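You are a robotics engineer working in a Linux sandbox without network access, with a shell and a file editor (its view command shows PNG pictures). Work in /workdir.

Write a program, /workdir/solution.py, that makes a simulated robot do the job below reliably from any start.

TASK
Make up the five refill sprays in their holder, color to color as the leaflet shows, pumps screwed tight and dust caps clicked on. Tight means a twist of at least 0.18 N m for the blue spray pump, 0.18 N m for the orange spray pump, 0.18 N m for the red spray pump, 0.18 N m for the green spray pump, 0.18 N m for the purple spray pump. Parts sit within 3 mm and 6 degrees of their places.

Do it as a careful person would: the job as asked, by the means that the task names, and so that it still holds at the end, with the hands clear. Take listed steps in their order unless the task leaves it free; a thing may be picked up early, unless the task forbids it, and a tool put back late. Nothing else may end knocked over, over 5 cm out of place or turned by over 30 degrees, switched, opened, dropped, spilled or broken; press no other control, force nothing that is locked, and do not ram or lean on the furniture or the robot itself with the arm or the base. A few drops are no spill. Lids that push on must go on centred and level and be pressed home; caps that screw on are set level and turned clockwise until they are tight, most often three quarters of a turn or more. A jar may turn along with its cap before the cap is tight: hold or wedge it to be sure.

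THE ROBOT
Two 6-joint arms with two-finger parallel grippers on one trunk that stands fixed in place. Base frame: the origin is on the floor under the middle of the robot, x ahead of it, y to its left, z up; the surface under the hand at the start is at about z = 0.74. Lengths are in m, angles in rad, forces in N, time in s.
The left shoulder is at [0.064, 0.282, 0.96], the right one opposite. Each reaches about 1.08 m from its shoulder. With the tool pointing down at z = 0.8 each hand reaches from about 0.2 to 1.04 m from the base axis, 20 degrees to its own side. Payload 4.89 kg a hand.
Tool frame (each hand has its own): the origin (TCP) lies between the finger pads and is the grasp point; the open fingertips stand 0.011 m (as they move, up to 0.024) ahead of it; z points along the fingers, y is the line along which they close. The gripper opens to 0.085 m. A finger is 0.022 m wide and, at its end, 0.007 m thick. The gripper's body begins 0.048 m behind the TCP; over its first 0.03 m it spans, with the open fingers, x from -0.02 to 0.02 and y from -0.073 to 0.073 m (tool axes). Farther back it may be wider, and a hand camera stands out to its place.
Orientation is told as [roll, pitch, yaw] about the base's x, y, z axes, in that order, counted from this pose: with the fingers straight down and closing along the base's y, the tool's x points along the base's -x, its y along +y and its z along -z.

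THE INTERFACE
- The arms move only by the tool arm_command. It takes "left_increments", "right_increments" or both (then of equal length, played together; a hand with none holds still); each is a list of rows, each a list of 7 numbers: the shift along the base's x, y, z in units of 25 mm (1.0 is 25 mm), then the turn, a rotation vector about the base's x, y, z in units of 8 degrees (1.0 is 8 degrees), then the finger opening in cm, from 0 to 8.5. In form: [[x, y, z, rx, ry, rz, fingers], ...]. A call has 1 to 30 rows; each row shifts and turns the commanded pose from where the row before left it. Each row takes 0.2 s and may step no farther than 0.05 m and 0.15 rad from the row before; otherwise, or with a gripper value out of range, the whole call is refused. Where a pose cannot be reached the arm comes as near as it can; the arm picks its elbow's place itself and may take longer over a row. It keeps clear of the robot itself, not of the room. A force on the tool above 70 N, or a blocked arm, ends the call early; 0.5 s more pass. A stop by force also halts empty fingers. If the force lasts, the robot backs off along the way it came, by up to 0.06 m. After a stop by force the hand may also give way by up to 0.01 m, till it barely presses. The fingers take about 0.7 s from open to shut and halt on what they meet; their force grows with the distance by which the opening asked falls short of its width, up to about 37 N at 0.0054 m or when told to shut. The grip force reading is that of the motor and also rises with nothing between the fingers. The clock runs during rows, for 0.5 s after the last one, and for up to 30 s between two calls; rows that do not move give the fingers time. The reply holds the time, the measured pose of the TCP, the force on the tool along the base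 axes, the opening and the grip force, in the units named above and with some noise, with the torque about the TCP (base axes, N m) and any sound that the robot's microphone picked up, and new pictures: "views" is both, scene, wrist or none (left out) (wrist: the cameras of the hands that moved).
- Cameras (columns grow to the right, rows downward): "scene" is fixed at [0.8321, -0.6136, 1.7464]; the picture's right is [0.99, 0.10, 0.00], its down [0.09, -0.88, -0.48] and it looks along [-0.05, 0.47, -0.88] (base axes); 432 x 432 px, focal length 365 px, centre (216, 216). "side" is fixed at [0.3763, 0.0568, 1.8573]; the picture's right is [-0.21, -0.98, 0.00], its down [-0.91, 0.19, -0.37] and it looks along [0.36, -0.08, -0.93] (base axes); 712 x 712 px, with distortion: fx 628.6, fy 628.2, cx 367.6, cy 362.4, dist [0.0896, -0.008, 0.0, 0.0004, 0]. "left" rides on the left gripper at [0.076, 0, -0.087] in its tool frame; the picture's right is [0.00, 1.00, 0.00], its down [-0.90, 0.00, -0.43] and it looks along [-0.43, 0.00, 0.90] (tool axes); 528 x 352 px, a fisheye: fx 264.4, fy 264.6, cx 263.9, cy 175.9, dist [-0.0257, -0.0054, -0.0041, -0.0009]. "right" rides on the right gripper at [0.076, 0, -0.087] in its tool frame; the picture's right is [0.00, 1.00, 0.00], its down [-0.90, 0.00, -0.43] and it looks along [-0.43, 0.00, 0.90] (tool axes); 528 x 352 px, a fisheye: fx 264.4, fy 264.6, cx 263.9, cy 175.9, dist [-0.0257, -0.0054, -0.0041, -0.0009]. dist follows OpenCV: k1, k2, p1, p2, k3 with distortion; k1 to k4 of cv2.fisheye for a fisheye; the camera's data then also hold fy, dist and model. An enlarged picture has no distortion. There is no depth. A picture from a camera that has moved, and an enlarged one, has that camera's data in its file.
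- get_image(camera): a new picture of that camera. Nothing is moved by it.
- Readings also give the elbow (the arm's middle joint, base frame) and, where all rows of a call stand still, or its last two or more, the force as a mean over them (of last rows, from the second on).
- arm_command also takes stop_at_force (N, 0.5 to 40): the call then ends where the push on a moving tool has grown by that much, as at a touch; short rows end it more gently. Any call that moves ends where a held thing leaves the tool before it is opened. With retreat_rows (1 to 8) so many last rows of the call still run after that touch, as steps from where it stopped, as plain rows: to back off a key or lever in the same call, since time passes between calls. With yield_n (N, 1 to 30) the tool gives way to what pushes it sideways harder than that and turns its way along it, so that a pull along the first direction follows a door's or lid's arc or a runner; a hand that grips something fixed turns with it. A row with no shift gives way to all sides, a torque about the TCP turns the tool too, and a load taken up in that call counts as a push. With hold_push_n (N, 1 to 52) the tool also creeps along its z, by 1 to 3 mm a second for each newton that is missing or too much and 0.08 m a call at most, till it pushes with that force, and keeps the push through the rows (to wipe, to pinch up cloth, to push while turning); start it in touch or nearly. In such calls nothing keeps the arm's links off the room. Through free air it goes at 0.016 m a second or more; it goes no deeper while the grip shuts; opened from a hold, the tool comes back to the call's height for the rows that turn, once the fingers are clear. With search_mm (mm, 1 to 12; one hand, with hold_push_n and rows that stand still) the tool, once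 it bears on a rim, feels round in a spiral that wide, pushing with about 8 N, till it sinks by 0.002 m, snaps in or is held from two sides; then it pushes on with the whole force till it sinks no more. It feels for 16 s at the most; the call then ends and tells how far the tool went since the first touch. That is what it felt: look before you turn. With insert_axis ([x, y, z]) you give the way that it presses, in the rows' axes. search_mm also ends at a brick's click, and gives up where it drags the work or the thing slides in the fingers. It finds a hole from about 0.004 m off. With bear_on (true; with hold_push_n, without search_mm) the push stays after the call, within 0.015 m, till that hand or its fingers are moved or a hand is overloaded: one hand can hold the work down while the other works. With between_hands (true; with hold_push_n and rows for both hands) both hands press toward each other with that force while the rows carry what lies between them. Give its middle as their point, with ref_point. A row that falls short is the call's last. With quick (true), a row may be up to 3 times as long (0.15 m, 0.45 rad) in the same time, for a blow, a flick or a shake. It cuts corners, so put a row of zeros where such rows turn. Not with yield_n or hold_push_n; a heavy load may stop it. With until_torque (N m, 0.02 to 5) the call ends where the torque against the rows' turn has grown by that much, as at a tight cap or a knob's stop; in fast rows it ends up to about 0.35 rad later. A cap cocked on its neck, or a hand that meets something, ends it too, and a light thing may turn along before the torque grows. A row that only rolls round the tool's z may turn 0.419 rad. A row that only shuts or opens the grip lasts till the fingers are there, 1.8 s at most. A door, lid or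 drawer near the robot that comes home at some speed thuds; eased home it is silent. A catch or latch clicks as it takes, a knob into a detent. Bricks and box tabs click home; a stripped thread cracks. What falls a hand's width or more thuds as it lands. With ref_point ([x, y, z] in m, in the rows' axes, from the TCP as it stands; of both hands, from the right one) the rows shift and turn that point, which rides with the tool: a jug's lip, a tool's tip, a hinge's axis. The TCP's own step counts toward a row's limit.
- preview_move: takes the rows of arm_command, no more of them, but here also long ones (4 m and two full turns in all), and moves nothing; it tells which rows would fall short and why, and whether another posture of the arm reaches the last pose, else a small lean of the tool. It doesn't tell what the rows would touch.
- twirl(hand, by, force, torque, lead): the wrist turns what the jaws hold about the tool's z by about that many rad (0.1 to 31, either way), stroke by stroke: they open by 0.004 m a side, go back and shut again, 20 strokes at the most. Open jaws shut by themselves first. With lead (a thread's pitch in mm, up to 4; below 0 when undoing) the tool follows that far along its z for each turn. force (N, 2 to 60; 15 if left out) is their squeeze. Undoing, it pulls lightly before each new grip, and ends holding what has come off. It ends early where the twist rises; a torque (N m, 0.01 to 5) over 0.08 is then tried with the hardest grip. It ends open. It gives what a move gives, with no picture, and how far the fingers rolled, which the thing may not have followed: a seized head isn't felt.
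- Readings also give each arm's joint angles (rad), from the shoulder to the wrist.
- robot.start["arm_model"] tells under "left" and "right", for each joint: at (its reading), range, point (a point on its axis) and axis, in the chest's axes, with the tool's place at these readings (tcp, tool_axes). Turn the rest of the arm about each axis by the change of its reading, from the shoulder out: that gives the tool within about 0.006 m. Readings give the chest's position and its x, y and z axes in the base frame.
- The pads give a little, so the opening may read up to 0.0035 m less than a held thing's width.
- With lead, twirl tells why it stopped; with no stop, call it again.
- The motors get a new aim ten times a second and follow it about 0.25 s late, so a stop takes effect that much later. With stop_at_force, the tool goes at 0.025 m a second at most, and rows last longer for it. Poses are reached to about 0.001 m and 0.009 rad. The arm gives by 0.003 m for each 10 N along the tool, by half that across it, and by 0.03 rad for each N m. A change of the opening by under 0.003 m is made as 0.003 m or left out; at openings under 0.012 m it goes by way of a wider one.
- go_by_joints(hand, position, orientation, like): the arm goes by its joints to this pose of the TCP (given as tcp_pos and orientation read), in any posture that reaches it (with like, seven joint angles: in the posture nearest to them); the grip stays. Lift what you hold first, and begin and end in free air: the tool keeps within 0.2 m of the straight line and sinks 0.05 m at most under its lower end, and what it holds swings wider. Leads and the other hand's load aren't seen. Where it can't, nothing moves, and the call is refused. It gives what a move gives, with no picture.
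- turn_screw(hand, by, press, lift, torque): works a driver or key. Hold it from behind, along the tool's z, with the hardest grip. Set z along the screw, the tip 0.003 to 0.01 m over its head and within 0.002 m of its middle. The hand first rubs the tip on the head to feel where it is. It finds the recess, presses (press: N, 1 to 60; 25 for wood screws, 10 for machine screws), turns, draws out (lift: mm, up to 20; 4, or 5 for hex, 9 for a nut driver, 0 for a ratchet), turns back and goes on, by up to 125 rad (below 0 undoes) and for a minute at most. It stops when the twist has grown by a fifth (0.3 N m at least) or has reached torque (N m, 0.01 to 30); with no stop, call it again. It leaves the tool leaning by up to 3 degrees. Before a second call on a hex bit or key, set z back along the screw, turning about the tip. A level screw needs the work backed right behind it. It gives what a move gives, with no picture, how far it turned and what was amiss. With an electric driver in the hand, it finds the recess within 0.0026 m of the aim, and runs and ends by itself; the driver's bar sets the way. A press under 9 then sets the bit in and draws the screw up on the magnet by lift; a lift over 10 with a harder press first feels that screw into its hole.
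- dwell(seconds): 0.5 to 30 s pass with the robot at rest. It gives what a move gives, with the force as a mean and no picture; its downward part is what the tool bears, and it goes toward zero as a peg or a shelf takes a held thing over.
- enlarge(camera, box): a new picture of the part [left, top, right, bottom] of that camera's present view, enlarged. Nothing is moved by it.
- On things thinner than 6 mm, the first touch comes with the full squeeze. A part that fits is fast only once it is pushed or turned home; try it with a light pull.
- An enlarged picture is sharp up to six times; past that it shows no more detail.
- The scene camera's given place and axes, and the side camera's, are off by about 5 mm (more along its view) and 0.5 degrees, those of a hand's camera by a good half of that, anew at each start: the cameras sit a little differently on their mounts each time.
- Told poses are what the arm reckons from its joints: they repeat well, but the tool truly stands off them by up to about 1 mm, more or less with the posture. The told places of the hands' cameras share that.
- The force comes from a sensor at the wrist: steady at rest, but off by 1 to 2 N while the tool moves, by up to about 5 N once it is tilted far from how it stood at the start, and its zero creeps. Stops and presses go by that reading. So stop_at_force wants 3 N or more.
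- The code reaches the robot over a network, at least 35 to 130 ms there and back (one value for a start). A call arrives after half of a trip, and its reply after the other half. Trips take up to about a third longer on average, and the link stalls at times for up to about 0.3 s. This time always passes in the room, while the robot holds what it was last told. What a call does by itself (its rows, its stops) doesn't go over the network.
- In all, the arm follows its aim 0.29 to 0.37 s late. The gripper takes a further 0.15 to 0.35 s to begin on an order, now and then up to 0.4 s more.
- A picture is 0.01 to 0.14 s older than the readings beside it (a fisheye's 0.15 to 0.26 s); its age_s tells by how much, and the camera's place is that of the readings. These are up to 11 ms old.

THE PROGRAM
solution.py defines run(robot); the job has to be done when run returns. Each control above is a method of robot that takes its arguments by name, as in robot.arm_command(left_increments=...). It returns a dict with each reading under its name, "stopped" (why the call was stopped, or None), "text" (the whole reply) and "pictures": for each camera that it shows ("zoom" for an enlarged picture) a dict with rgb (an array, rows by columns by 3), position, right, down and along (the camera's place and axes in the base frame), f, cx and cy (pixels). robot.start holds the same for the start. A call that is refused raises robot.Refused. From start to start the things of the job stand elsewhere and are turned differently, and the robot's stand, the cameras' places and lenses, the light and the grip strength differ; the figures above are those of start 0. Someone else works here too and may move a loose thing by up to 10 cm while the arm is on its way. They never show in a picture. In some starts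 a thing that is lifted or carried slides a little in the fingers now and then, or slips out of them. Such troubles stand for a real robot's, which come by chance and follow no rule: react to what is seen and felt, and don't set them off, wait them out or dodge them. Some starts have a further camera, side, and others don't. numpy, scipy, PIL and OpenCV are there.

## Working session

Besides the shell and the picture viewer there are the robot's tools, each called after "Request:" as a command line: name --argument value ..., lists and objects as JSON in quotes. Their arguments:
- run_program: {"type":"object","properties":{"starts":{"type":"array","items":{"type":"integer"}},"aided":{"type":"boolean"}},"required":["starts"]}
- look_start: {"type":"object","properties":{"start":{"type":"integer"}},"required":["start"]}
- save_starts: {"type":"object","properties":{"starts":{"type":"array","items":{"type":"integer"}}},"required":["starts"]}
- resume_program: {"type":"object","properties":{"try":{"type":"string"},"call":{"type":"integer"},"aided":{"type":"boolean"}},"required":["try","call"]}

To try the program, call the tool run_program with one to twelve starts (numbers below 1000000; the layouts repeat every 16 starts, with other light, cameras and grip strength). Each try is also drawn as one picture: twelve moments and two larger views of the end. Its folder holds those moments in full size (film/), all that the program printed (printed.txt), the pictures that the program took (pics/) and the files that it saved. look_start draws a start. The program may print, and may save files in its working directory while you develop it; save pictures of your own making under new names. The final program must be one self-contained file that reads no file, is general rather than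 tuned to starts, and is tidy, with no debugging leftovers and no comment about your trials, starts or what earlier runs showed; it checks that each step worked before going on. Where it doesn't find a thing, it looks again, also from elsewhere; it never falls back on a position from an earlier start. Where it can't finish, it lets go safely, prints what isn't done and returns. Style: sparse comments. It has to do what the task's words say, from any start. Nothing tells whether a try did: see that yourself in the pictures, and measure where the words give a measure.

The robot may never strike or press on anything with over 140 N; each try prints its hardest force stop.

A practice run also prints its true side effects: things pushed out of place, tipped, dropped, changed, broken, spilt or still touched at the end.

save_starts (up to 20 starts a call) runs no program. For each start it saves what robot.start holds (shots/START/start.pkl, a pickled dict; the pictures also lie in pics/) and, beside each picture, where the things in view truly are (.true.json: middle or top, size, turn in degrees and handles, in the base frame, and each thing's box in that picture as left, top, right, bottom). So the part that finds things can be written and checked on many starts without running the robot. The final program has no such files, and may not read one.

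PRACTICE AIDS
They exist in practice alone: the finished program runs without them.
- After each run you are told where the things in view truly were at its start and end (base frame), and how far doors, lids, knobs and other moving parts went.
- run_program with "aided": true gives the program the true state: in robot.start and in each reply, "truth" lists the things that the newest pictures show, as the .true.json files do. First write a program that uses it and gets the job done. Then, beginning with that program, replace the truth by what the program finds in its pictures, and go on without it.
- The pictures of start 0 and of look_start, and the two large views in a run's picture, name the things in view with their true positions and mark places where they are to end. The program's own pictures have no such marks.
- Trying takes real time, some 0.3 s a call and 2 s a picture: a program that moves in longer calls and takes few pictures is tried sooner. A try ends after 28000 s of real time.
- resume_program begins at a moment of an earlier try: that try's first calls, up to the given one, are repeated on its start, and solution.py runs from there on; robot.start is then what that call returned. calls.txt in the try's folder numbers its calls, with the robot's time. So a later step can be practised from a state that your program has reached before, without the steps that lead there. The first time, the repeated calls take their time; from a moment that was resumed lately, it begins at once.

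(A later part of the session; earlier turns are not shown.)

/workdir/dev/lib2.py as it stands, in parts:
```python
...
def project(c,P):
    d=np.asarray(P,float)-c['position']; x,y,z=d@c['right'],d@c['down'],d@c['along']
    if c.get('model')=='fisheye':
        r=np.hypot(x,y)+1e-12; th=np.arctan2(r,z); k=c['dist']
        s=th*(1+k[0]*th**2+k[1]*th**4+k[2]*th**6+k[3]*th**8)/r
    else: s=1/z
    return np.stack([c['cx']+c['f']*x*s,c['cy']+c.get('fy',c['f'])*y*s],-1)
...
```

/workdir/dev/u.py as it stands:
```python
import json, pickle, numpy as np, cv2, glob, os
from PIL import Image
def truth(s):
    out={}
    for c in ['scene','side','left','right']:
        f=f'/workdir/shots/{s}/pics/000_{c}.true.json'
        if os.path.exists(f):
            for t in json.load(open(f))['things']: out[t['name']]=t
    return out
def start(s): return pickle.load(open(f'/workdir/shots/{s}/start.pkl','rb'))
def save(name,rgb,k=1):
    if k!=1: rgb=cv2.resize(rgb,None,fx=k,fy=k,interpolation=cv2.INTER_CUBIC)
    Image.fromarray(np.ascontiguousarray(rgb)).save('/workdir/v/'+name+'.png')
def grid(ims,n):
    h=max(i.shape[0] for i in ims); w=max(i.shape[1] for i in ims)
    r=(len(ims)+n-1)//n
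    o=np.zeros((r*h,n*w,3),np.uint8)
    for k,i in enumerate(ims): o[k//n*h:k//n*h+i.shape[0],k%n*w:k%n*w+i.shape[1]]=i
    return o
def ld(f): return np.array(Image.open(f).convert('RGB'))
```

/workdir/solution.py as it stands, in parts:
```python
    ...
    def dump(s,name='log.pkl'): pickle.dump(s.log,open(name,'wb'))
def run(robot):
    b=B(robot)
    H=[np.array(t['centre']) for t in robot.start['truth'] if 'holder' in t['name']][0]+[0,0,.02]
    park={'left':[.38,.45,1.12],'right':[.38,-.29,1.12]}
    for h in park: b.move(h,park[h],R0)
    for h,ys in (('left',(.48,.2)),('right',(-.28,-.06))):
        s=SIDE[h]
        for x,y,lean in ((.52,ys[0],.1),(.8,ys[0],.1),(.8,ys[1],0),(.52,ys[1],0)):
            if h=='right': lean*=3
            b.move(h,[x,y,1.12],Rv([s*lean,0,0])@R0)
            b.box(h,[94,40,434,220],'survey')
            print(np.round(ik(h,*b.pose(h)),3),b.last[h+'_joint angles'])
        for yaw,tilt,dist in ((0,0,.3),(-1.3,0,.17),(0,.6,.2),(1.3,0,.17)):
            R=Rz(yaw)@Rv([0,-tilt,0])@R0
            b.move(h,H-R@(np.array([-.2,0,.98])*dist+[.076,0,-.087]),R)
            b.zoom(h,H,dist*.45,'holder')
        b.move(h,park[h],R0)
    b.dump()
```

```bash
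cd /workdir; ls runs; cut -c1-150 runs/*start8/printed.txt
```

```text
002_start0
003_start14
004_start0
004_start1
004_start10
004_start11
004_start2
004_start3
004_start4
004_start5
004_start6
004_start7
004_start8
004_start9
err [ 0.1 -0.2  0.2] [ 0.002 -0.001 -0.002] left t 2.1 at [0.3801, 0.4498, 1.1202] [0.002, -0.001, -0.002] F [0.5, 0.1, 0.1] M [0.0, 0.07, 0.0] w 0.08
err [0.  0.3 0.2] [ 0.002 -0.002  0.002] right t 4.7 at [0.38, -0.2897, 1.1202] [0.002, -0.002, 0.002] F [0.0, 0.8, 0.1] M [-0.11, 0.01, 0.0] w 0.0852
err [ 0.3  0.1 -0.4] [ 0.001  0.005 -0.   ] left t 6.6 at [0.5203, 0.4801, 1.1196] [0.101, 0.005, 0.0] F [0.2, 0.0, -0.2] M [-0.01, 0.02, 0.0] w 0.085
[ 0.371 -0.113  1.748  1.667  1.475 -0.373] [-0.372, -0.113, 0.0, 1.749, 1.667, 1.667, -0.374]
err [-0.1  0.6  0.3] [ 0.    -0.007  0.   ] left t 9.1 at [0.7999, 0.4806, 1.1203] [0.1, -0.007, 0.0] F [0.5, -0.1, -0.1] M [0.01, 0.08, 0.01] w 0.085
[ 0.232  0.593  0.86   1.483  1.475 -0.233] [-0.232, 0.593, 0.0, 0.86, 1.482, 1.665, -0.232]
err [ 0.2 -0.7  0.3] [-0.004  0.005  0.003] left t 11.7 at [0.8002, 0.1993, 1.1203] [-0.004, 0.005, 0.003] F [0.0, 0.5, 0.1] M [-0.07, 0.02, 0.0] w 0.
[-0.114  0.713  0.648  1.357  1.575  0.117] [0.113, 0.714, 0.0, 0.648, 1.356, 1.566, 0.117]
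err [-0.5  0.8  0.7] [-0.002 -0.003 -0.002] left t 14.3 at [0.5195, 0.2008, 1.1207] [-0.002, -0.003, -0.002] F [-0.2, 0.2, 0.3] M [0.0, -0.03, 0.0] w 
[-0.178 -0.003  1.631  1.632  1.572  0.176] [0.178, -0.002, 0.0, 1.63, 1.632, 1.569, 0.176]
err [ 1.  -0.5 -0.2] [ 0.002  0.005 -0.004] left t 16.9 at [0.759, 0.1095, 0.9868] [0.002, 0.005, -0.004] F [0.2, 0.6, -0.2] M [-0.1, 0.03, 0.0] w 0.0
err [0.3 0.6 1. ] [-0.002 -0.001  0.005] left t 19.9 at [0.7535, 0.0701, 0.8606] [0.0, -0.002, -1.295] F [0.5, 0.4, 0.4] M [-0.05, 0.08, 0.01] w 0.085
err [ 0.2 -0.4 -0.6] [-0.002 -0.     0.004] left t 23.3 at [0.7104, 0.1096, 0.8897] [-0.002, -0.6, 0.005] F [0.5, -0.6, 0.9] M [0.06, 0.1, 0.02] w 0.0
err [0.1 0.5 0. ] [ 0.     0.    -0.005] left t 26.4 at [0.7533, 0.151, 0.8596] [0.0, 0.0, 1.295] F [0.0, 0.3, 0.1] M [-0.04, -0.02, 0.0] w 0.0852 0.1
err [-0.1 -0.8 -0.4] [-0.002 -0.003  0.003] left t 30.2 at [0.3799, 0.4492, 1.1196] [-0.002, -0.003, 0.003] F [0.2, 0.0, 0.0] M [0.02, 0.03, 0.0] w 0.
err [ 0.  -0.1 -0.6] [-0.002  0.    -0.002] right t 32.1 at [0.52, -0.2801, 1.1194] [-0.302, 0.0, -0.002] F [-0.8, 0.3, 0.3] M [-0.01, -0.11, 0.02] w 
[ 0.164 -0.005  1.651  1.594  1.869 -0.174] [0.164, -0.005, 0.0, 1.651, 1.593, 1.868, 0.173]
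err [-0.3  0.1 -0.1] [ 0.     0.005 -0.004] right t 34.8 at [0.7997, -0.2799, 1.1199] [-0.3, 0.005, -0.004] F [-0.8, 0.1, -0.5] M [-0.02, -0.11, 0.03]
[ 0.103  0.699  0.694  1.354  1.868 -0.112] [0.103, 0.698, 0.0, 0.696, 1.356, 1.869, 0.112]
err [ 0.3 -0.1 -0.1] [-0.001 -0.005  0.001] right t 37.1 at [0.8003, -0.0601, 1.1199] [-0.001, -0.005, 0.001] F [-0.1, 0.8, 0.2] M [-0.12, -0.01, 0.01
[ 0.29   1.031  0.054  1.089  1.573 -0.289] [0.29, 1.044, 0.0, 0.028, 1.075, 1.574, 0.288]
err [ 0.3 -0.7  0.3] [-0.004  0.     0.   ] right t 39.8 at [0.5203, -0.0607, 1.1203] [-0.004, 0.0, 0.0] F [-0.1, 0.5, 0.2] M [-0.07, -0.01, 0.0] w 0.
[ 0.433  0.183  1.427  1.608  1.574 -0.433] [0.433, 0.183, 0.0, 1.428, 1.609, 1.573, 0.431]
err [0.3 0.2 0.1] [ 0.009 -0.002  0.   ] right t 42.6 at [0.7583, 0.1102, 0.9871] [0.009, -0.002, 0.0] F [-0.5, 0.4, 0.1] M [-0.06, -0.07, 0.01] w 0.0
err [-0.8 -0.  -0.8] [0.003 0.006 0.   ] right t 45.6 at [0.7524, 0.0695, 0.8588] [-0.005, 0.005, -1.3] F [-0.4, -0.2, -0.3] M [0.02, -0.05, 0.0] w 0.
err [0.4 0.5 0.4] [-0.002 -0.002  0.004] right t 49.0 at [0.7106, 0.1105, 0.8907] [-0.002, -0.602, 0.005] F [0.4, 1.3, -0.4] M [-0.14, -0.04, -0.1] w 
err [0.3 0.1 1. ] [-0.002 -0.001 -0.005] right t 52.4 at [0.7535, 0.1506, 0.8606] [-0.002, 0.002, 1.295] F [-0.5, 0.5, 0.3] M [-0.08, -0.07, 0.01] w 0
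err [-0.1 -1.  -0.4] [ 0.002 -0.005  0.005] right t 56.6 at [0.3799, -0.291, 1.1196] [0.002, -0.005, 0.005] F [-0.2, 0.6, -0.2] M [-0.08, -0.04, -0.01
```

```bash
cd /workdir; cat >> dev/lib2.py <<'E'
import builtins
_f=open('dbg.txt','w',buffering=1)
def print(*a): builtins.print(*a,file=_f)
E
python3 - <<'E'
s=open('/workdir/solution.py').read()
i=s.index('def run(robot)')
open('/workdir/solution.py','w').write(open('/workdir/dev/lib2.py').read()+s[i:])
E
cd dev; python3 -c "
from u import *
L=pickle.load(open('/workdir/runs/004_start8/log.pkl','rb'))
save('a',grid([l['rgb'] for l in L if l['tag']=='survey']+[l['rgb'] for l in L if l['tag']=='holder'][:4],4))
print([(l['f'],l['cx'],l['cy']) for l in L][:2])
"
```

```text
[(301.8, 263.6, 339.1), (301.8, 263.6, 339.1)]
```

Request:
run_program --starts '[12,13,14,15]' --aided true

```text
start 12: the program ran to its end; ended at 58 s after 36 calls; force stops 0; side effects: none; picture: runs/005_start12/film.png
truly, at the start (base frame, m): bottle holder middle [0.795, 0.052, 0.76], turned 153.0 degrees; blue refill bottle middle [0.94, 0.318, 0.793], turned -90.0 degrees; blue refill pod middle [0.794, 0.39, 0.762], turned -90.0 degrees; orange refill bottle middle [0.88, 0.576, 0.789], turned -91.0 degrees; orange refill pod middle [0.754, 0.342, 0.762], turned -33.0 degrees; red refill bottle middle [0.704, -0.113, 0.789], turned 61.0 degrees; red refill pod middle [0.772, 0.232, 0.758], turned 45.0 degrees; green refill bottle middle [1.061, 0.333, 0.789], turned 136.0 degrees; green refill pod middle [0.811, -0.285, 0.762], turned -164.0 degrees; purple refill bottle middle [0.946, -0.24, 0.793], turned -176.0 degrees; purple refill pod middle [0.794, -0.22, 0.762], turned -90.0 degrees; blue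 spray pump middle [0.974, 0.537, 0.755], turned 91.0 degrees; blue dust cap middle [0.652, 0.473, 0.754], turned -120.0 degrees; orange spray pump middle [0.897, 0.236, 0.755], turned -112.0 degrees; orange dust cap middle [0.714, 0.237, 0.754], turned -92.0 degrees; red spray pump middle [0.88, 0.381, 0.759], turned 10.0 degrees
truly, at the end (base frame, m): bottle holder middle [0.795, 0.052, 0.76], turned 153.0 degrees; blue refill bottle middle [0.94, 0.318, 0.793], turned -90.0 degrees; blue refill pod middle [0.794, 0.39, 0.762], turned -90.0 degrees; orange refill bottle middle [0.88, 0.576, 0.789], turned -91.0 degrees; orange refill pod middle [0.754, 0.342, 0.762], turned -33.0 degrees; red refill bottle middle [0.704, -0.113, 0.789], turned 61.0 degrees; red refill pod middle [0.772, 0.232, 0.758], turned 45.0 degrees; green refill bottle middle [1.061, 0.333, 0.789], turned 136.0 degrees; green refill pod middle [0.811, -0.285, 0.762], turned -164.0 degrees; purple refill bottle middle [0.946, -0.24, 0.793], turned -176.0 degrees; purple refill pod middle [0.794, -0.22, 0.762], turned -90.0 degrees; blue spray pump middle [0.974, 0.537, 0.755], turned 91.0 degrees; blue dust cap middle [0.652, 0.473, 0.754], turned -120.0 degrees; orange spray pump middle [0.897, 0.236, 0.755], turned -112.0 degrees; orange dust cap middle [0.714, 0.237, 0.754], turned -92.0 degrees; red spray pump middle [0.88, 0.381, 0.759], turned 10.0 degrees

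start 13: the program ran to its end; ended at 57 s after 36 calls; force stops 0; side effects: none; picture: runs/005_start13/film.png
truly, at the start (base frame, m): bottle holder middle [0.74, 0.05, 0.76], turned -91.0 degrees; blue refill bottle middle [0.856, 0.159, 0.789], turned 84.0 degrees; blue refill pod middle [0.695, 0.4, 0.762], turned -102.0 degrees; orange refill bottle middle [0.746, 0.571, 0.789], turned 37.0 degrees; orange refill pod middle [0.499, 0.178, 0.758], turned 131.0 degrees; red refill bottle middle [0.92, -0.226, 0.789], turned 6.0 degrees; red refill pod middle [0.821, 0.408, 0.762], turned -30.0 degrees; green refill bottle middle [0.966, 0.312, 0.789], turned 117.0 degrees; green refill pod middle [0.694, -0.32, 0.762], turned -90.0 degrees; purple refill bottle middle [0.846, -0.085, 0.789], turned 15.0 degrees; purple refill pod middle [0.721, -0.271, 0.762], turned 104.0 degrees; blue spray pump middle [0.855, 0.223, 0.765], turned -6.0 degrees; blue dust cap middle [0.649, 0.148, 0.754], turned 112.0 degrees; orange spray pump middle [0.581, 0.228, 0.756], turned 96.0 degrees; orange dust cap middle [0.448, 0.423, 0.754], turned -3.0 degrees; red spray pump middle [0.777, 0.367, 0.76], turned -128.0 degrees
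truly, at the end (base frame, m): bottle holder middle [0.74, 0.05, 0.76], turned -91.0 degrees; blue refill bottle middle [0.856, 0.159, 0.789], turned 84.0 degrees; blue refill pod middle [0.695, 0.4, 0.762], turned -102.0 degrees; orange refill bottle middle [0.746, 0.571, 0.789], turned 37.0 degrees; orange refill pod middle [0.499, 0.178, 0.758], turned 131.0 degrees; red refill bottle middle [0.92, -0.226, 0.789], turned 6.0 degrees; red refill pod middle [0.821, 0.408, 0.762], turned -30.0 degrees; green refill bottle middle [0.966, 0.312, 0.789], turned 117.0 degrees; green refill pod middle [0.694, -0.32, 0.762], turned -90.0 degrees; purple refill bottle middle [0.846, -0.085, 0.789], turned 15.0 degrees; purple refill pod middle [0.721, -0.271, 0.762], turned 104.0 degrees; blue spray pump middle [0.855, 0.223, 0.765], turned -6.0 degrees; blue dust cap middle [0.649, 0.148, 0.754], turned 112.0 degrees; orange spray pump middle [0.581, 0.228, 0.756], turned 96.0 degrees; orange dust cap middle [0.448, 0.423, 0.754], turned -3.0 degrees; red spray pump middle [0.777, 0.367, 0.76], turned -128.0 degrees

start 14: the program ran to its end; ended at 60 s after 36 calls; force stops 0; side effects: none; picture: runs/005_start14/film.png
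truly, at the start (base frame, m): bottle holder middle [0.779, -0.033, 0.76], turned -87.0 degrees; blue refill bottle middle [0.615, 0.072, 0.789], turned -74.0 degrees; blue refill pod middle [0.751, 0.321, 0.762], turned -96.0 degrees; orange refill bottle middle [0.786, 0.465, 0.789], turned 102.0 degrees; orange refill pod middle [0.897, 0.037, 0.758], turned -85.0 degrees; red refill bottle middle [0.886, -0.328, 0.793], turned -71.0 degrees; red refill pod middle [0.694, 0.298, 0.762], turned 111.0 degrees; green refill bottle middle [0.491, 0.341, 0.789], turned 155.0 degrees; green refill pod middle [0.744, -0.42, 0.762], turned -90.0 degrees; purple refill bottle middle [0.586, -0.127, 0.789], turned -46.0 degrees; purple refill pod middle [0.777, -0.363, 0.762], turned -25.0 degrees; blue spray pump middle [0.898, 0.392, 0.76], turned -75.0 degrees; blue dust cap middle [0.883, 0.244, 0.758], turned 108.0 degrees; orange spray pump middle [0.949, 0.25, 0.755], turned -39.0 degrees; orange dust cap middle [0.965, 0.362, 0.754], turned -141.0 degrees; red spray pump middle [0.759, 0.362, 0.76], turned -58.0 degrees
truly, at the end (base frame, m): bottle holder middle [0.779, -0.033, 0.76], turned -87.0 degrees; blue refill bottle middle [0.615, 0.072, 0.789], turned -74.0 degrees; blue refill pod middle [0.751, 0.321, 0.762], turned -96.0 degrees; orange refill bottle middle [0.786, 0.465, 0.789], turned 102.0 degrees; orange refill pod middle [0.897, 0.037, 0.758], turned -85.0 degrees; red refill bottle middle [0.886, -0.328, 0.793], turned -71.0 degrees; red refill pod middle [0.694, 0.298, 0.762], turned 111.0 degrees; green refill bottle middle [0.491, 0.341, 0.789], turned 155.0 degrees; green refill pod middle [0.744, -0.42, 0.762], turned -90.0 degrees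; purple refill bottle middle [0.586, -0.127, 0.789], turned -46.0 degrees; purple refill pod middle [0.777, -0.363, 0.762], turned -25.0 degrees; blue spray pump middle [0.898, 0.392, 0.76], turned -75.0 degrees; blue dust cap middle [0.883, 0.244, 0.758], turned 108.0 degrees; orange spray pump middle [0.949, 0.25, 0.755], turned -39.0 degrees; orange dust cap middle [0.965, 0.362, 0.754], turned -141.0 degrees; red spray pump middle [0.759, 0.362, 0.76], turned -58.0 degrees

start 15: the program ran to its end; ended at 57 s after 36 calls; force stops 0; side effects: none; picture: runs/005_start15/film.png
truly, at the start (base frame, m): bottle holder middle [0.832, 0.047, 0.76], turned -93.0 degrees; blue refill bottle middle [0.953, 0.161, 0.789], turned -38.0 degrees; blue refill pod middle [0.794, 0.39, 0.762], turned -90.0 degrees; orange refill bottle middle [1.07, 0.551, 0.789], turned -35.0 degrees; orange refill pod middle [0.657, 0.147, 0.758], turned 68.0 degrees; red refill bottle middle [0.94, -0.32, 0.793], turned -90.0 degrees; red refill pod middle [0.726, 0.32, 0.762], turned -52.0 degrees; green refill bottle middle [1.076, 0.436, 0.789], turned 34.0 degrees; green refill pod middle [0.791, -0.283, 0.762], turned 99.0 degrees; purple refill bottle middle [1.019, -0.406, 0.789], turned 58.0 degrees; purple refill pod middle [0.794, -0.22, 0.762], turned -90.0 degrees; blue spray pump middle [0.634, 0.208, 0.756], turned 26.0 degrees; blue dust cap middle [0.708, 0.124, 0.754], turned 87.0 degrees; orange spray pump middle [0.707, 0.034, 0.756], turned -102.0 degrees; orange dust cap middle [0.744, 0.197, 0.754], turned -77.0 degrees; red spray pump middle [0.86, 0.39, 0.805], turned -90.0 degrees
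truly, at the end (base frame, m): bottle holder middle [0.832, 0.047, 0.76], turned -93.0 degrees; blue refill bottle middle [0.953, 0.161, 0.789], turned -38.0 degrees; blue refill pod middle [0.794, 0.39, 0.762], turned -90.0 degrees; orange refill bottle middle [1.07, 0.551, 0.789], turned -35.0 degrees; orange refill pod middle [0.657, 0.147, 0.758], turned 68.0 degrees; red refill bottle middle [0.94, -0.32, 0.793], turned -90.0 degrees; red refill pod middle [0.726, 0.32, 0.762], turned -52.0 degrees; green refill bottle middle [1.076, 0.436, 0.789], turned 34.0 degrees; green refill pod middle [0.791, -0.283, 0.762], turned 99.0 degrees; purple refill bottle middle [1.019, -0.406, 0.789], turned 58.0 degrees; purple refill pod middle [0.794, -0.22, 0.762], turned -90.0 degrees; blue spray pump middle [0.634, 0.208, 0.756], turned 26.0 degrees; blue dust cap middle [0.708, 0.124, 0.754], turned 87.0 degrees; orange spray pump middle [0.707, 0.034, 0.756], turned -102.0 degrees; orange dust cap middle [0.744, 0.197, 0.754], turned -77.0 degrees; red spray pump middle [0.86, 0.39, 0.805], turned -90.0 degrees
```

View /workdir/v/a.png

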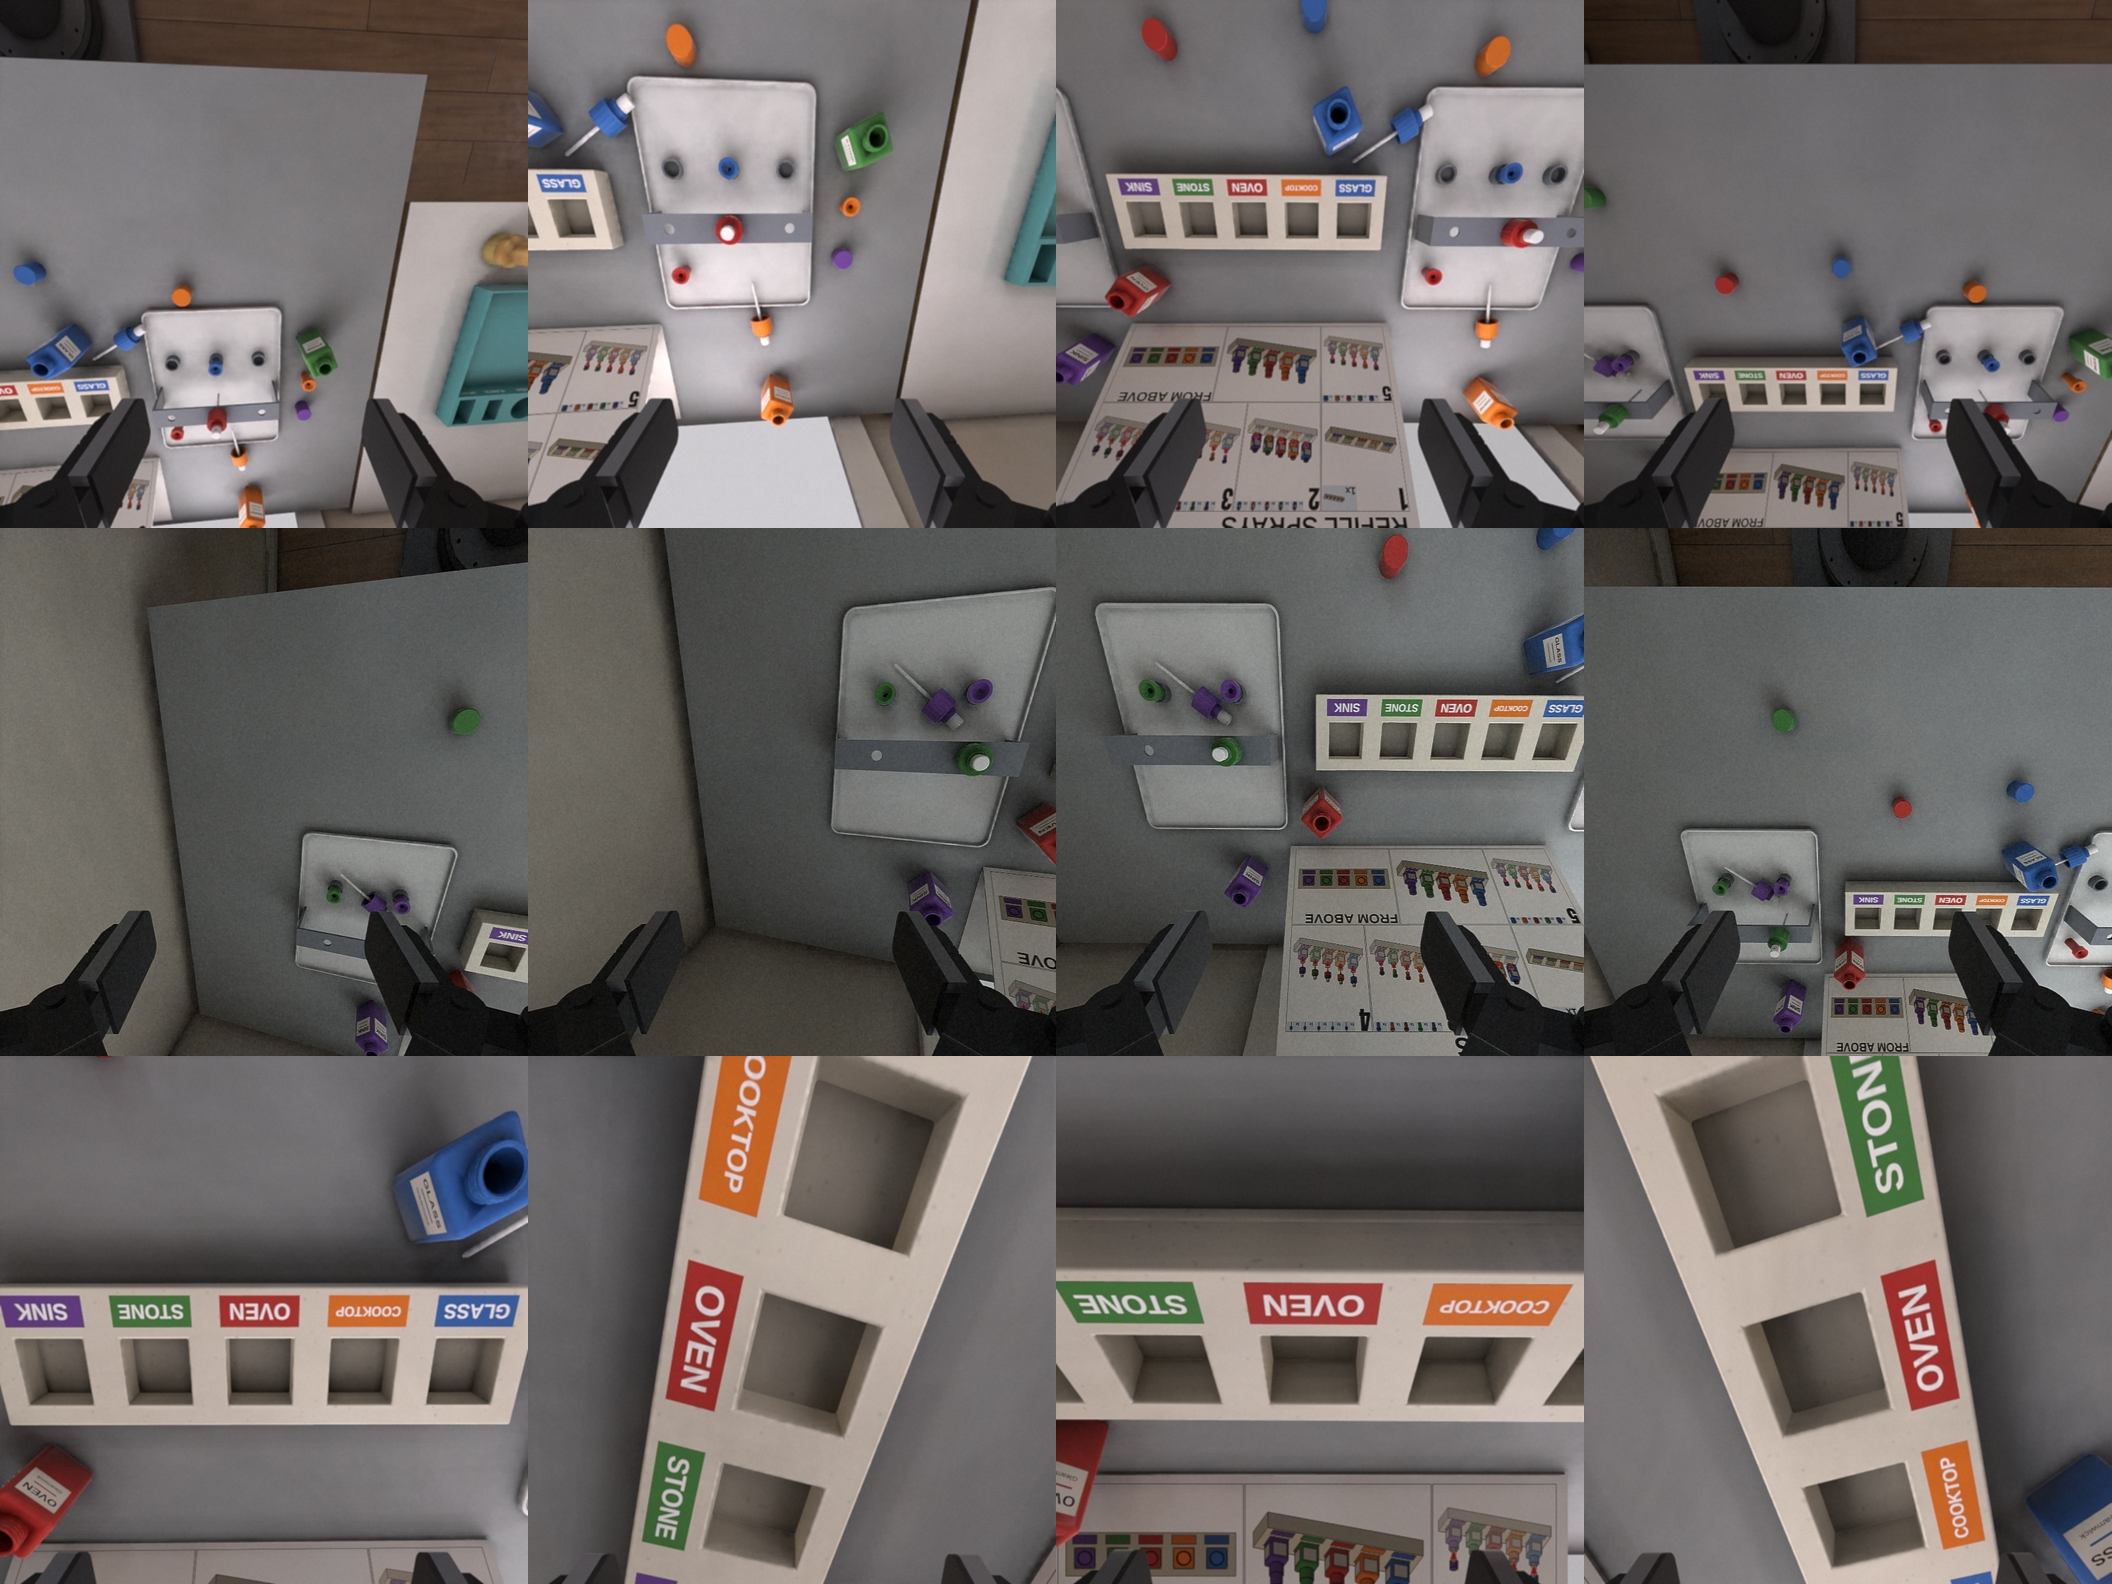

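```bash
cd /workdir/dev; cat >> u.py <<'E'
def surv(s):
    return pickle.load(open('/workdir/runs/%s_start%d/log.pkl'%('004' if s<12 else '005',s),'rb'))
def proj(c,P):
    d=np.asarray(P,float)-c['position']; x,y,z=d@c['right'],d@c['down'],d@c['along']
    return np.stack([c['cx']+c['f']*x/z,c['cy']+c['f']*y/z],-1)
def ortho(c,o,ex,ey,n,m,res):
    i,j=np.meshgrid(np.arange(m)-m/2,np.arange(n)-n/2)
    P=np.array(o)+res*(i[...,None]*np.array(ex)+j[...,None]*np.array(ey))
    u=(proj(c,P)-.5).astype(np.float32)
    return cv2.remap(c['rgb'],u[...,0],u[...,1],cv2.INTER_LINEAR)
def ruled(im,res,step=.01):
    im=im.copy(); n,m=im.shape[:2]
    for k in range(-100,101):
        x=int(round(m/2+k*step/res)); y=int(round(n/2+k*step/res))
        L=14 if k%5==0 else 6
        if 0<=x<m:
            im[:L,x]=(255,255,0); im[-L:,x]=(255,255,0)
            if k%5==0: cv2.putText(im,'%d'%round(k*step*1000),(x-10,26),0,.4,(255,255,0))
        if 0<=y<n:
            im[y,:L]=(255,255,0); im[y,-L:]=(255,255,0)
            if k%5==0: cv2.putText(im,'%d'%round(k*step*1000),(16,y+4),0,.4,(255,255,0))
    return im
E
python3 -c "
from u import *
L=surv(8); S=[l for l in L if l['tag']=='survey']; H=[l for l in L if l['tag']=='holder']
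a=ruled(ortho(H[0],[.742,.11,.78],[0,-1,0],[-1,0,0],440,1500,.00025),.00025)
b=ruled(ortho(S[1],[.742,.44,.748],[0,-1,0],[-1,0,0],700,500,.0005),.0005)
c=ruled(ortho(S[1],[.742,.44,.812],[0,-1,0],[-1,0,0],700,500,.0005),.0005)
d=ruled(ortho(S[6],[.742,-.22,.748],[0,-1,0],[-1,0,0],700,500,.0005),.0005)
save('a',np.vstack([a,np.hstack([b,c,d])]))
def mosaic(S,z):
    ims=np.array([ortho(c,[.72,.05,z],[0,-1,0],[-1,0,0],400,680,.0025) for c in S]).astype(float)
    ok=ims.max(-1)>0
    g=np.array([np.median(c['rgb'],axis=(0,1)) for c in S]); ims=ims/g[:,None,None]*110
    ims[~ok]=np.nan
    return np.nan_to_num(np.nanmedian(ims,0)).clip(0,255).astype(np.uint8)
save('b',grid([ruled(mosaic([l for l in surv(s) if l['tag']=='survey'],.745),.0025,.02) for s in (0,5,8,10,15,4)],2))
" 2>/dev/null
```

```text
(no output)
```

View /workdir/v/a.png

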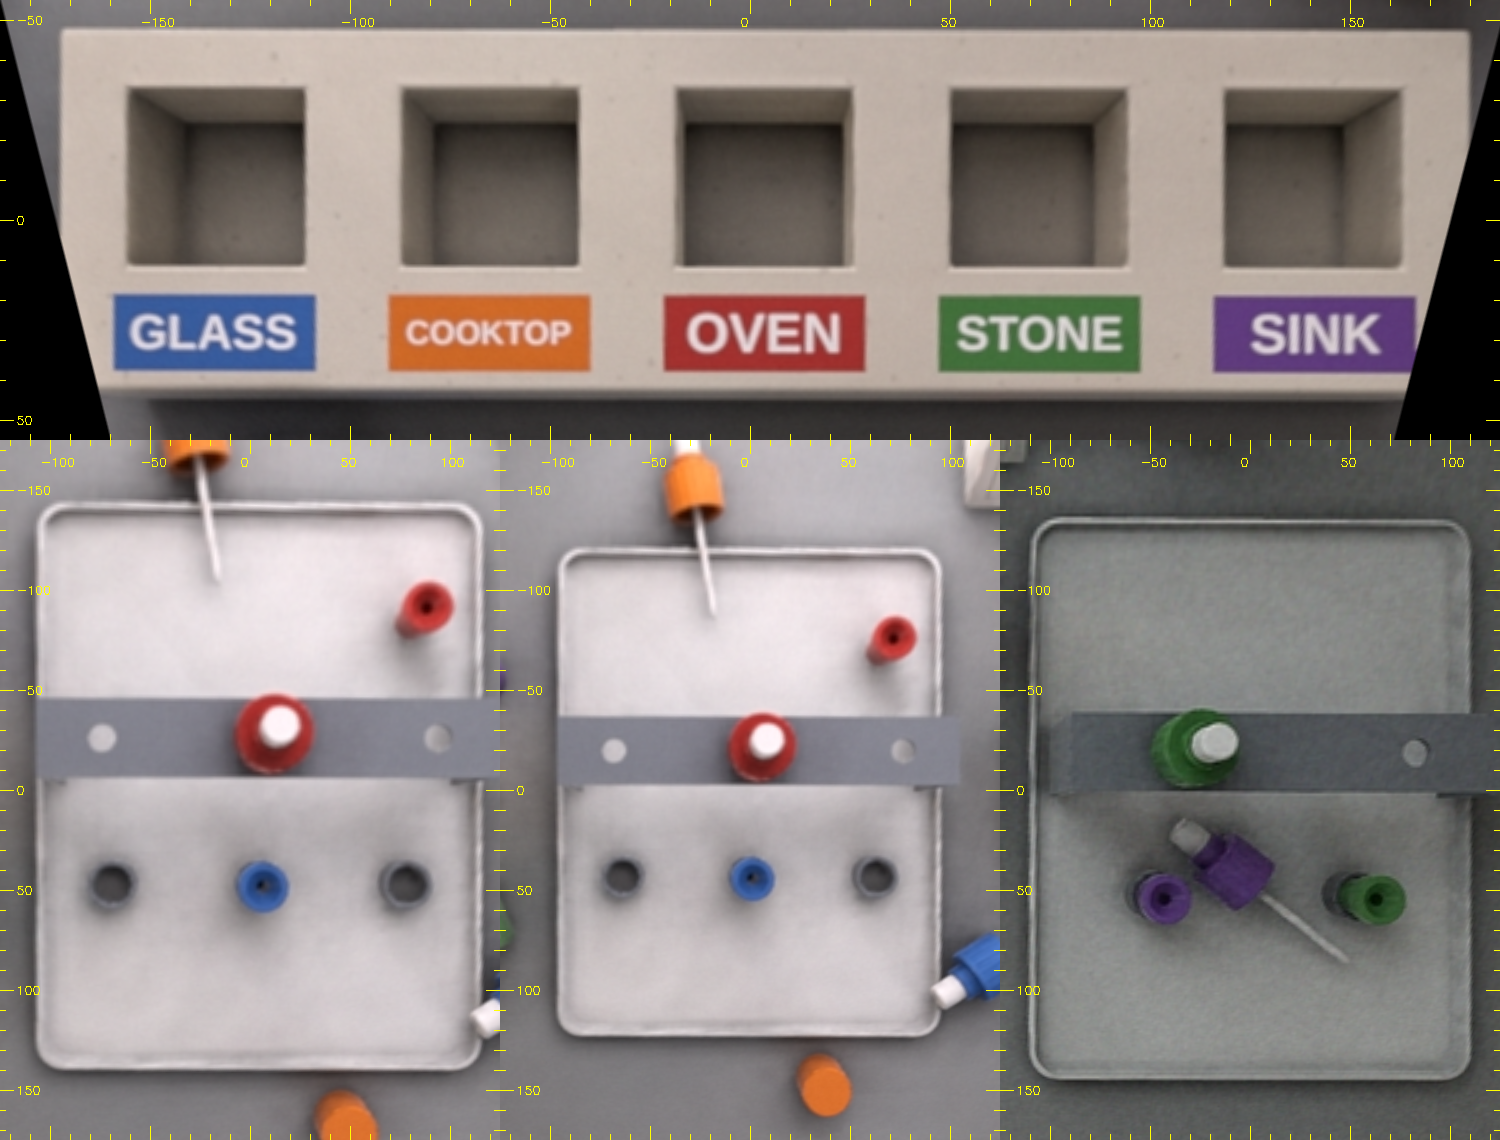

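View /workdir/v/b.png

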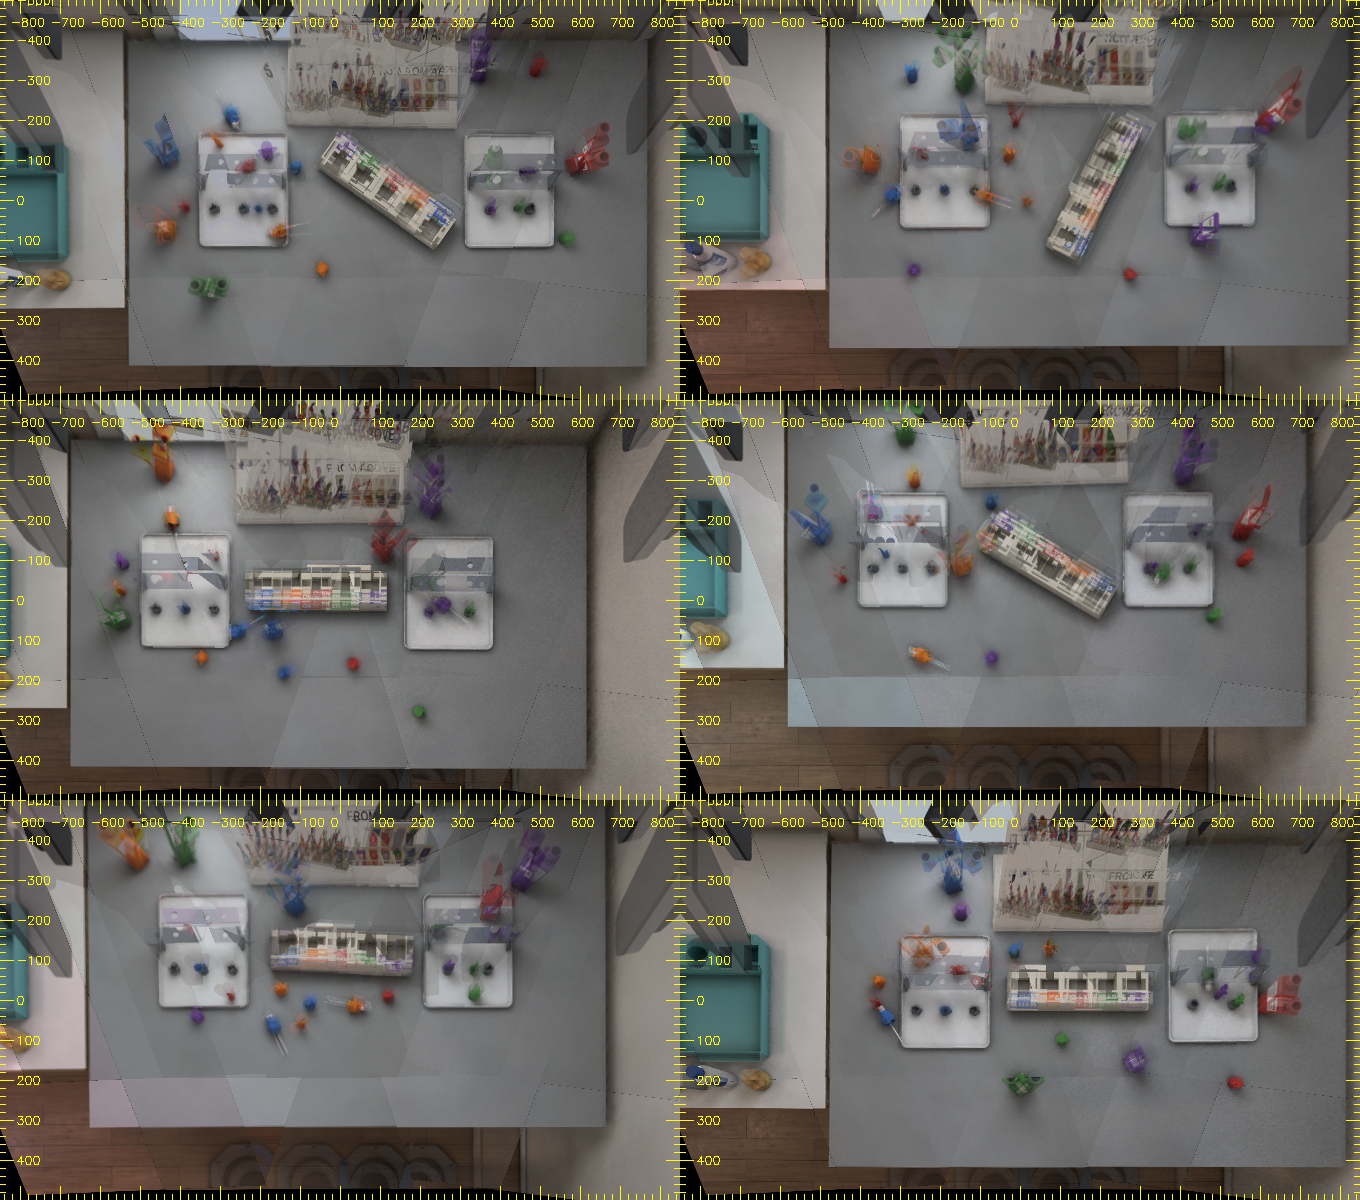

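```bash
cd /workdir/dev; python3 -c "
from u import *
cols=['blue','orange','red','green','purple']
acc={c:[] for c in cols}
im=np.zeros((520,1440,3),np.uint8)
for s in range(16):
    T=truth(s); S=[l for l in surv(s) if l['tag']=='survey']
    for h in ('left','right'):
        V=[v for v in S if v['hand']==h]
        px=np.concatenate([ortho(v,[.45,0,.74],[0,1,0],[1,0,0],10,60,.01).reshape(-1,3) for v in V]); px=px[px.max(1)>0]
        g=np.median(px,0); wb=g.mean()/g
        print(s,h,g,np.round(wb,2),end=' | ')
        for v in V:
            f=cv2.GaussianBlur(v['rgb'],(0,0),.8).astype(np.float32)*wb.astype(np.float32)/255
            hsv=cv2.cvtColor(f,cv2.COLOR_RGB2HSV)
            for n,t in T.items():
                if 'holder' in n: continue
                u=proj(v,t['centre']).astype(int)
                if u.min()<15 or u.max()>510: continue
                p=hsv[u[1]-12:u[1]+12,u[0]-12:u[0]+12].reshape(-1,3); p=p[p[:,2]>.12]
                x=((p[:,0]+40)%360*4).astype(int); y=(500-p[:,1]*500).astype(int).clip(0,519)
                np.add.at(im[...,0],(y,x),1)
    print()
o=np.minimum(255,im[...,:1].astype(int)*60).astype(np.uint8).repeat(3,2).copy()
for h in range(0,360,20): cv2.putText(o,str(h),((h+40)%360*4,515),0,.4,(255,255,0))
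for s in range(1,10): cv2.putText(o,'.%d'%s,(0,500-s*50),0,.4,(255,255,0))
save('a',o)
"
```

```text
0 left [138. 137. 128.] [0.97 0.98 1.05] | 0 right [115. 112. 105.] [0.96 0.99 1.05] | 
1 left [116. 114. 106.] [0.97 0.98 1.06] | 1 right [127. 123. 115.] [0.96 0.99 1.06] | 
2 left [139. 132. 122.] [0.94 0.99 1.07] | 2 right [118. 115. 110.] [0.97 0.99 1.04] | 
3 left [148. 147. 137.] [0.97 0.98 1.05] | 3 right [138. 141. 135.] [1.   0.98 1.02] | 
4 left [101. 102.  98.] [0.99 0.98 1.02] | 4 right [118. 110. 100.] [0.93 0.99 1.09] | 
5 left [133. 134. 134.] [1.01 1.   1.  ] | 5 right [111. 113. 112.] [1.01 0.99 1.  ] | 
6 left [133. 126. 116.] [0.94 0.99 1.08] | 6 right [139. 135. 127.] [0.96 0.99 1.05] | 
7 left [133. 131. 125.] [0.97 0.99 1.04] | 7 right [125. 122. 116.] [0.97 0.99 1.04] | 
8 left [111. 107. 109.] [0.98 1.02 1.  ] | 8 right [100. 102. 101.] [1.01 0.99 1.  ] | 
9 left [128. 128. 122.] [0.98 0.98 1.03] | 9 right [124. 120. 110.] [0.95 0.98 1.07] | 
10 left [152. 152. 145.] [0.98 0.98 1.03] | 10 right [114. 109. 102.] [0.95 0.99 1.06] | 
11 left [110. 108. 104.] [0.98 0.99 1.03] | 11 right [109. 108. 105.] [0.98 0.99 1.02] | 
12 left [117. 116. 110.] [0.98 0.99 1.04] | 12 right [122. 127. 124.] [1.02 0.98 1.  ] | 
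13 left [139. 140. 136.] [1.   0.99 1.02] | 13 right [146. 152. 149.] [1.02 0.98 1.  ] | 
14 left [105. 109. 107.] [1.02 0.98 1.  ] | 14 right [114. 118. 116.] [1.02 0.98 1.  ] | 
15 left [133. 133. 130.] [0.99 0.99 1.02] | 15 right [148. 149. 144.] [0.99 0.99 1.02] | 
```

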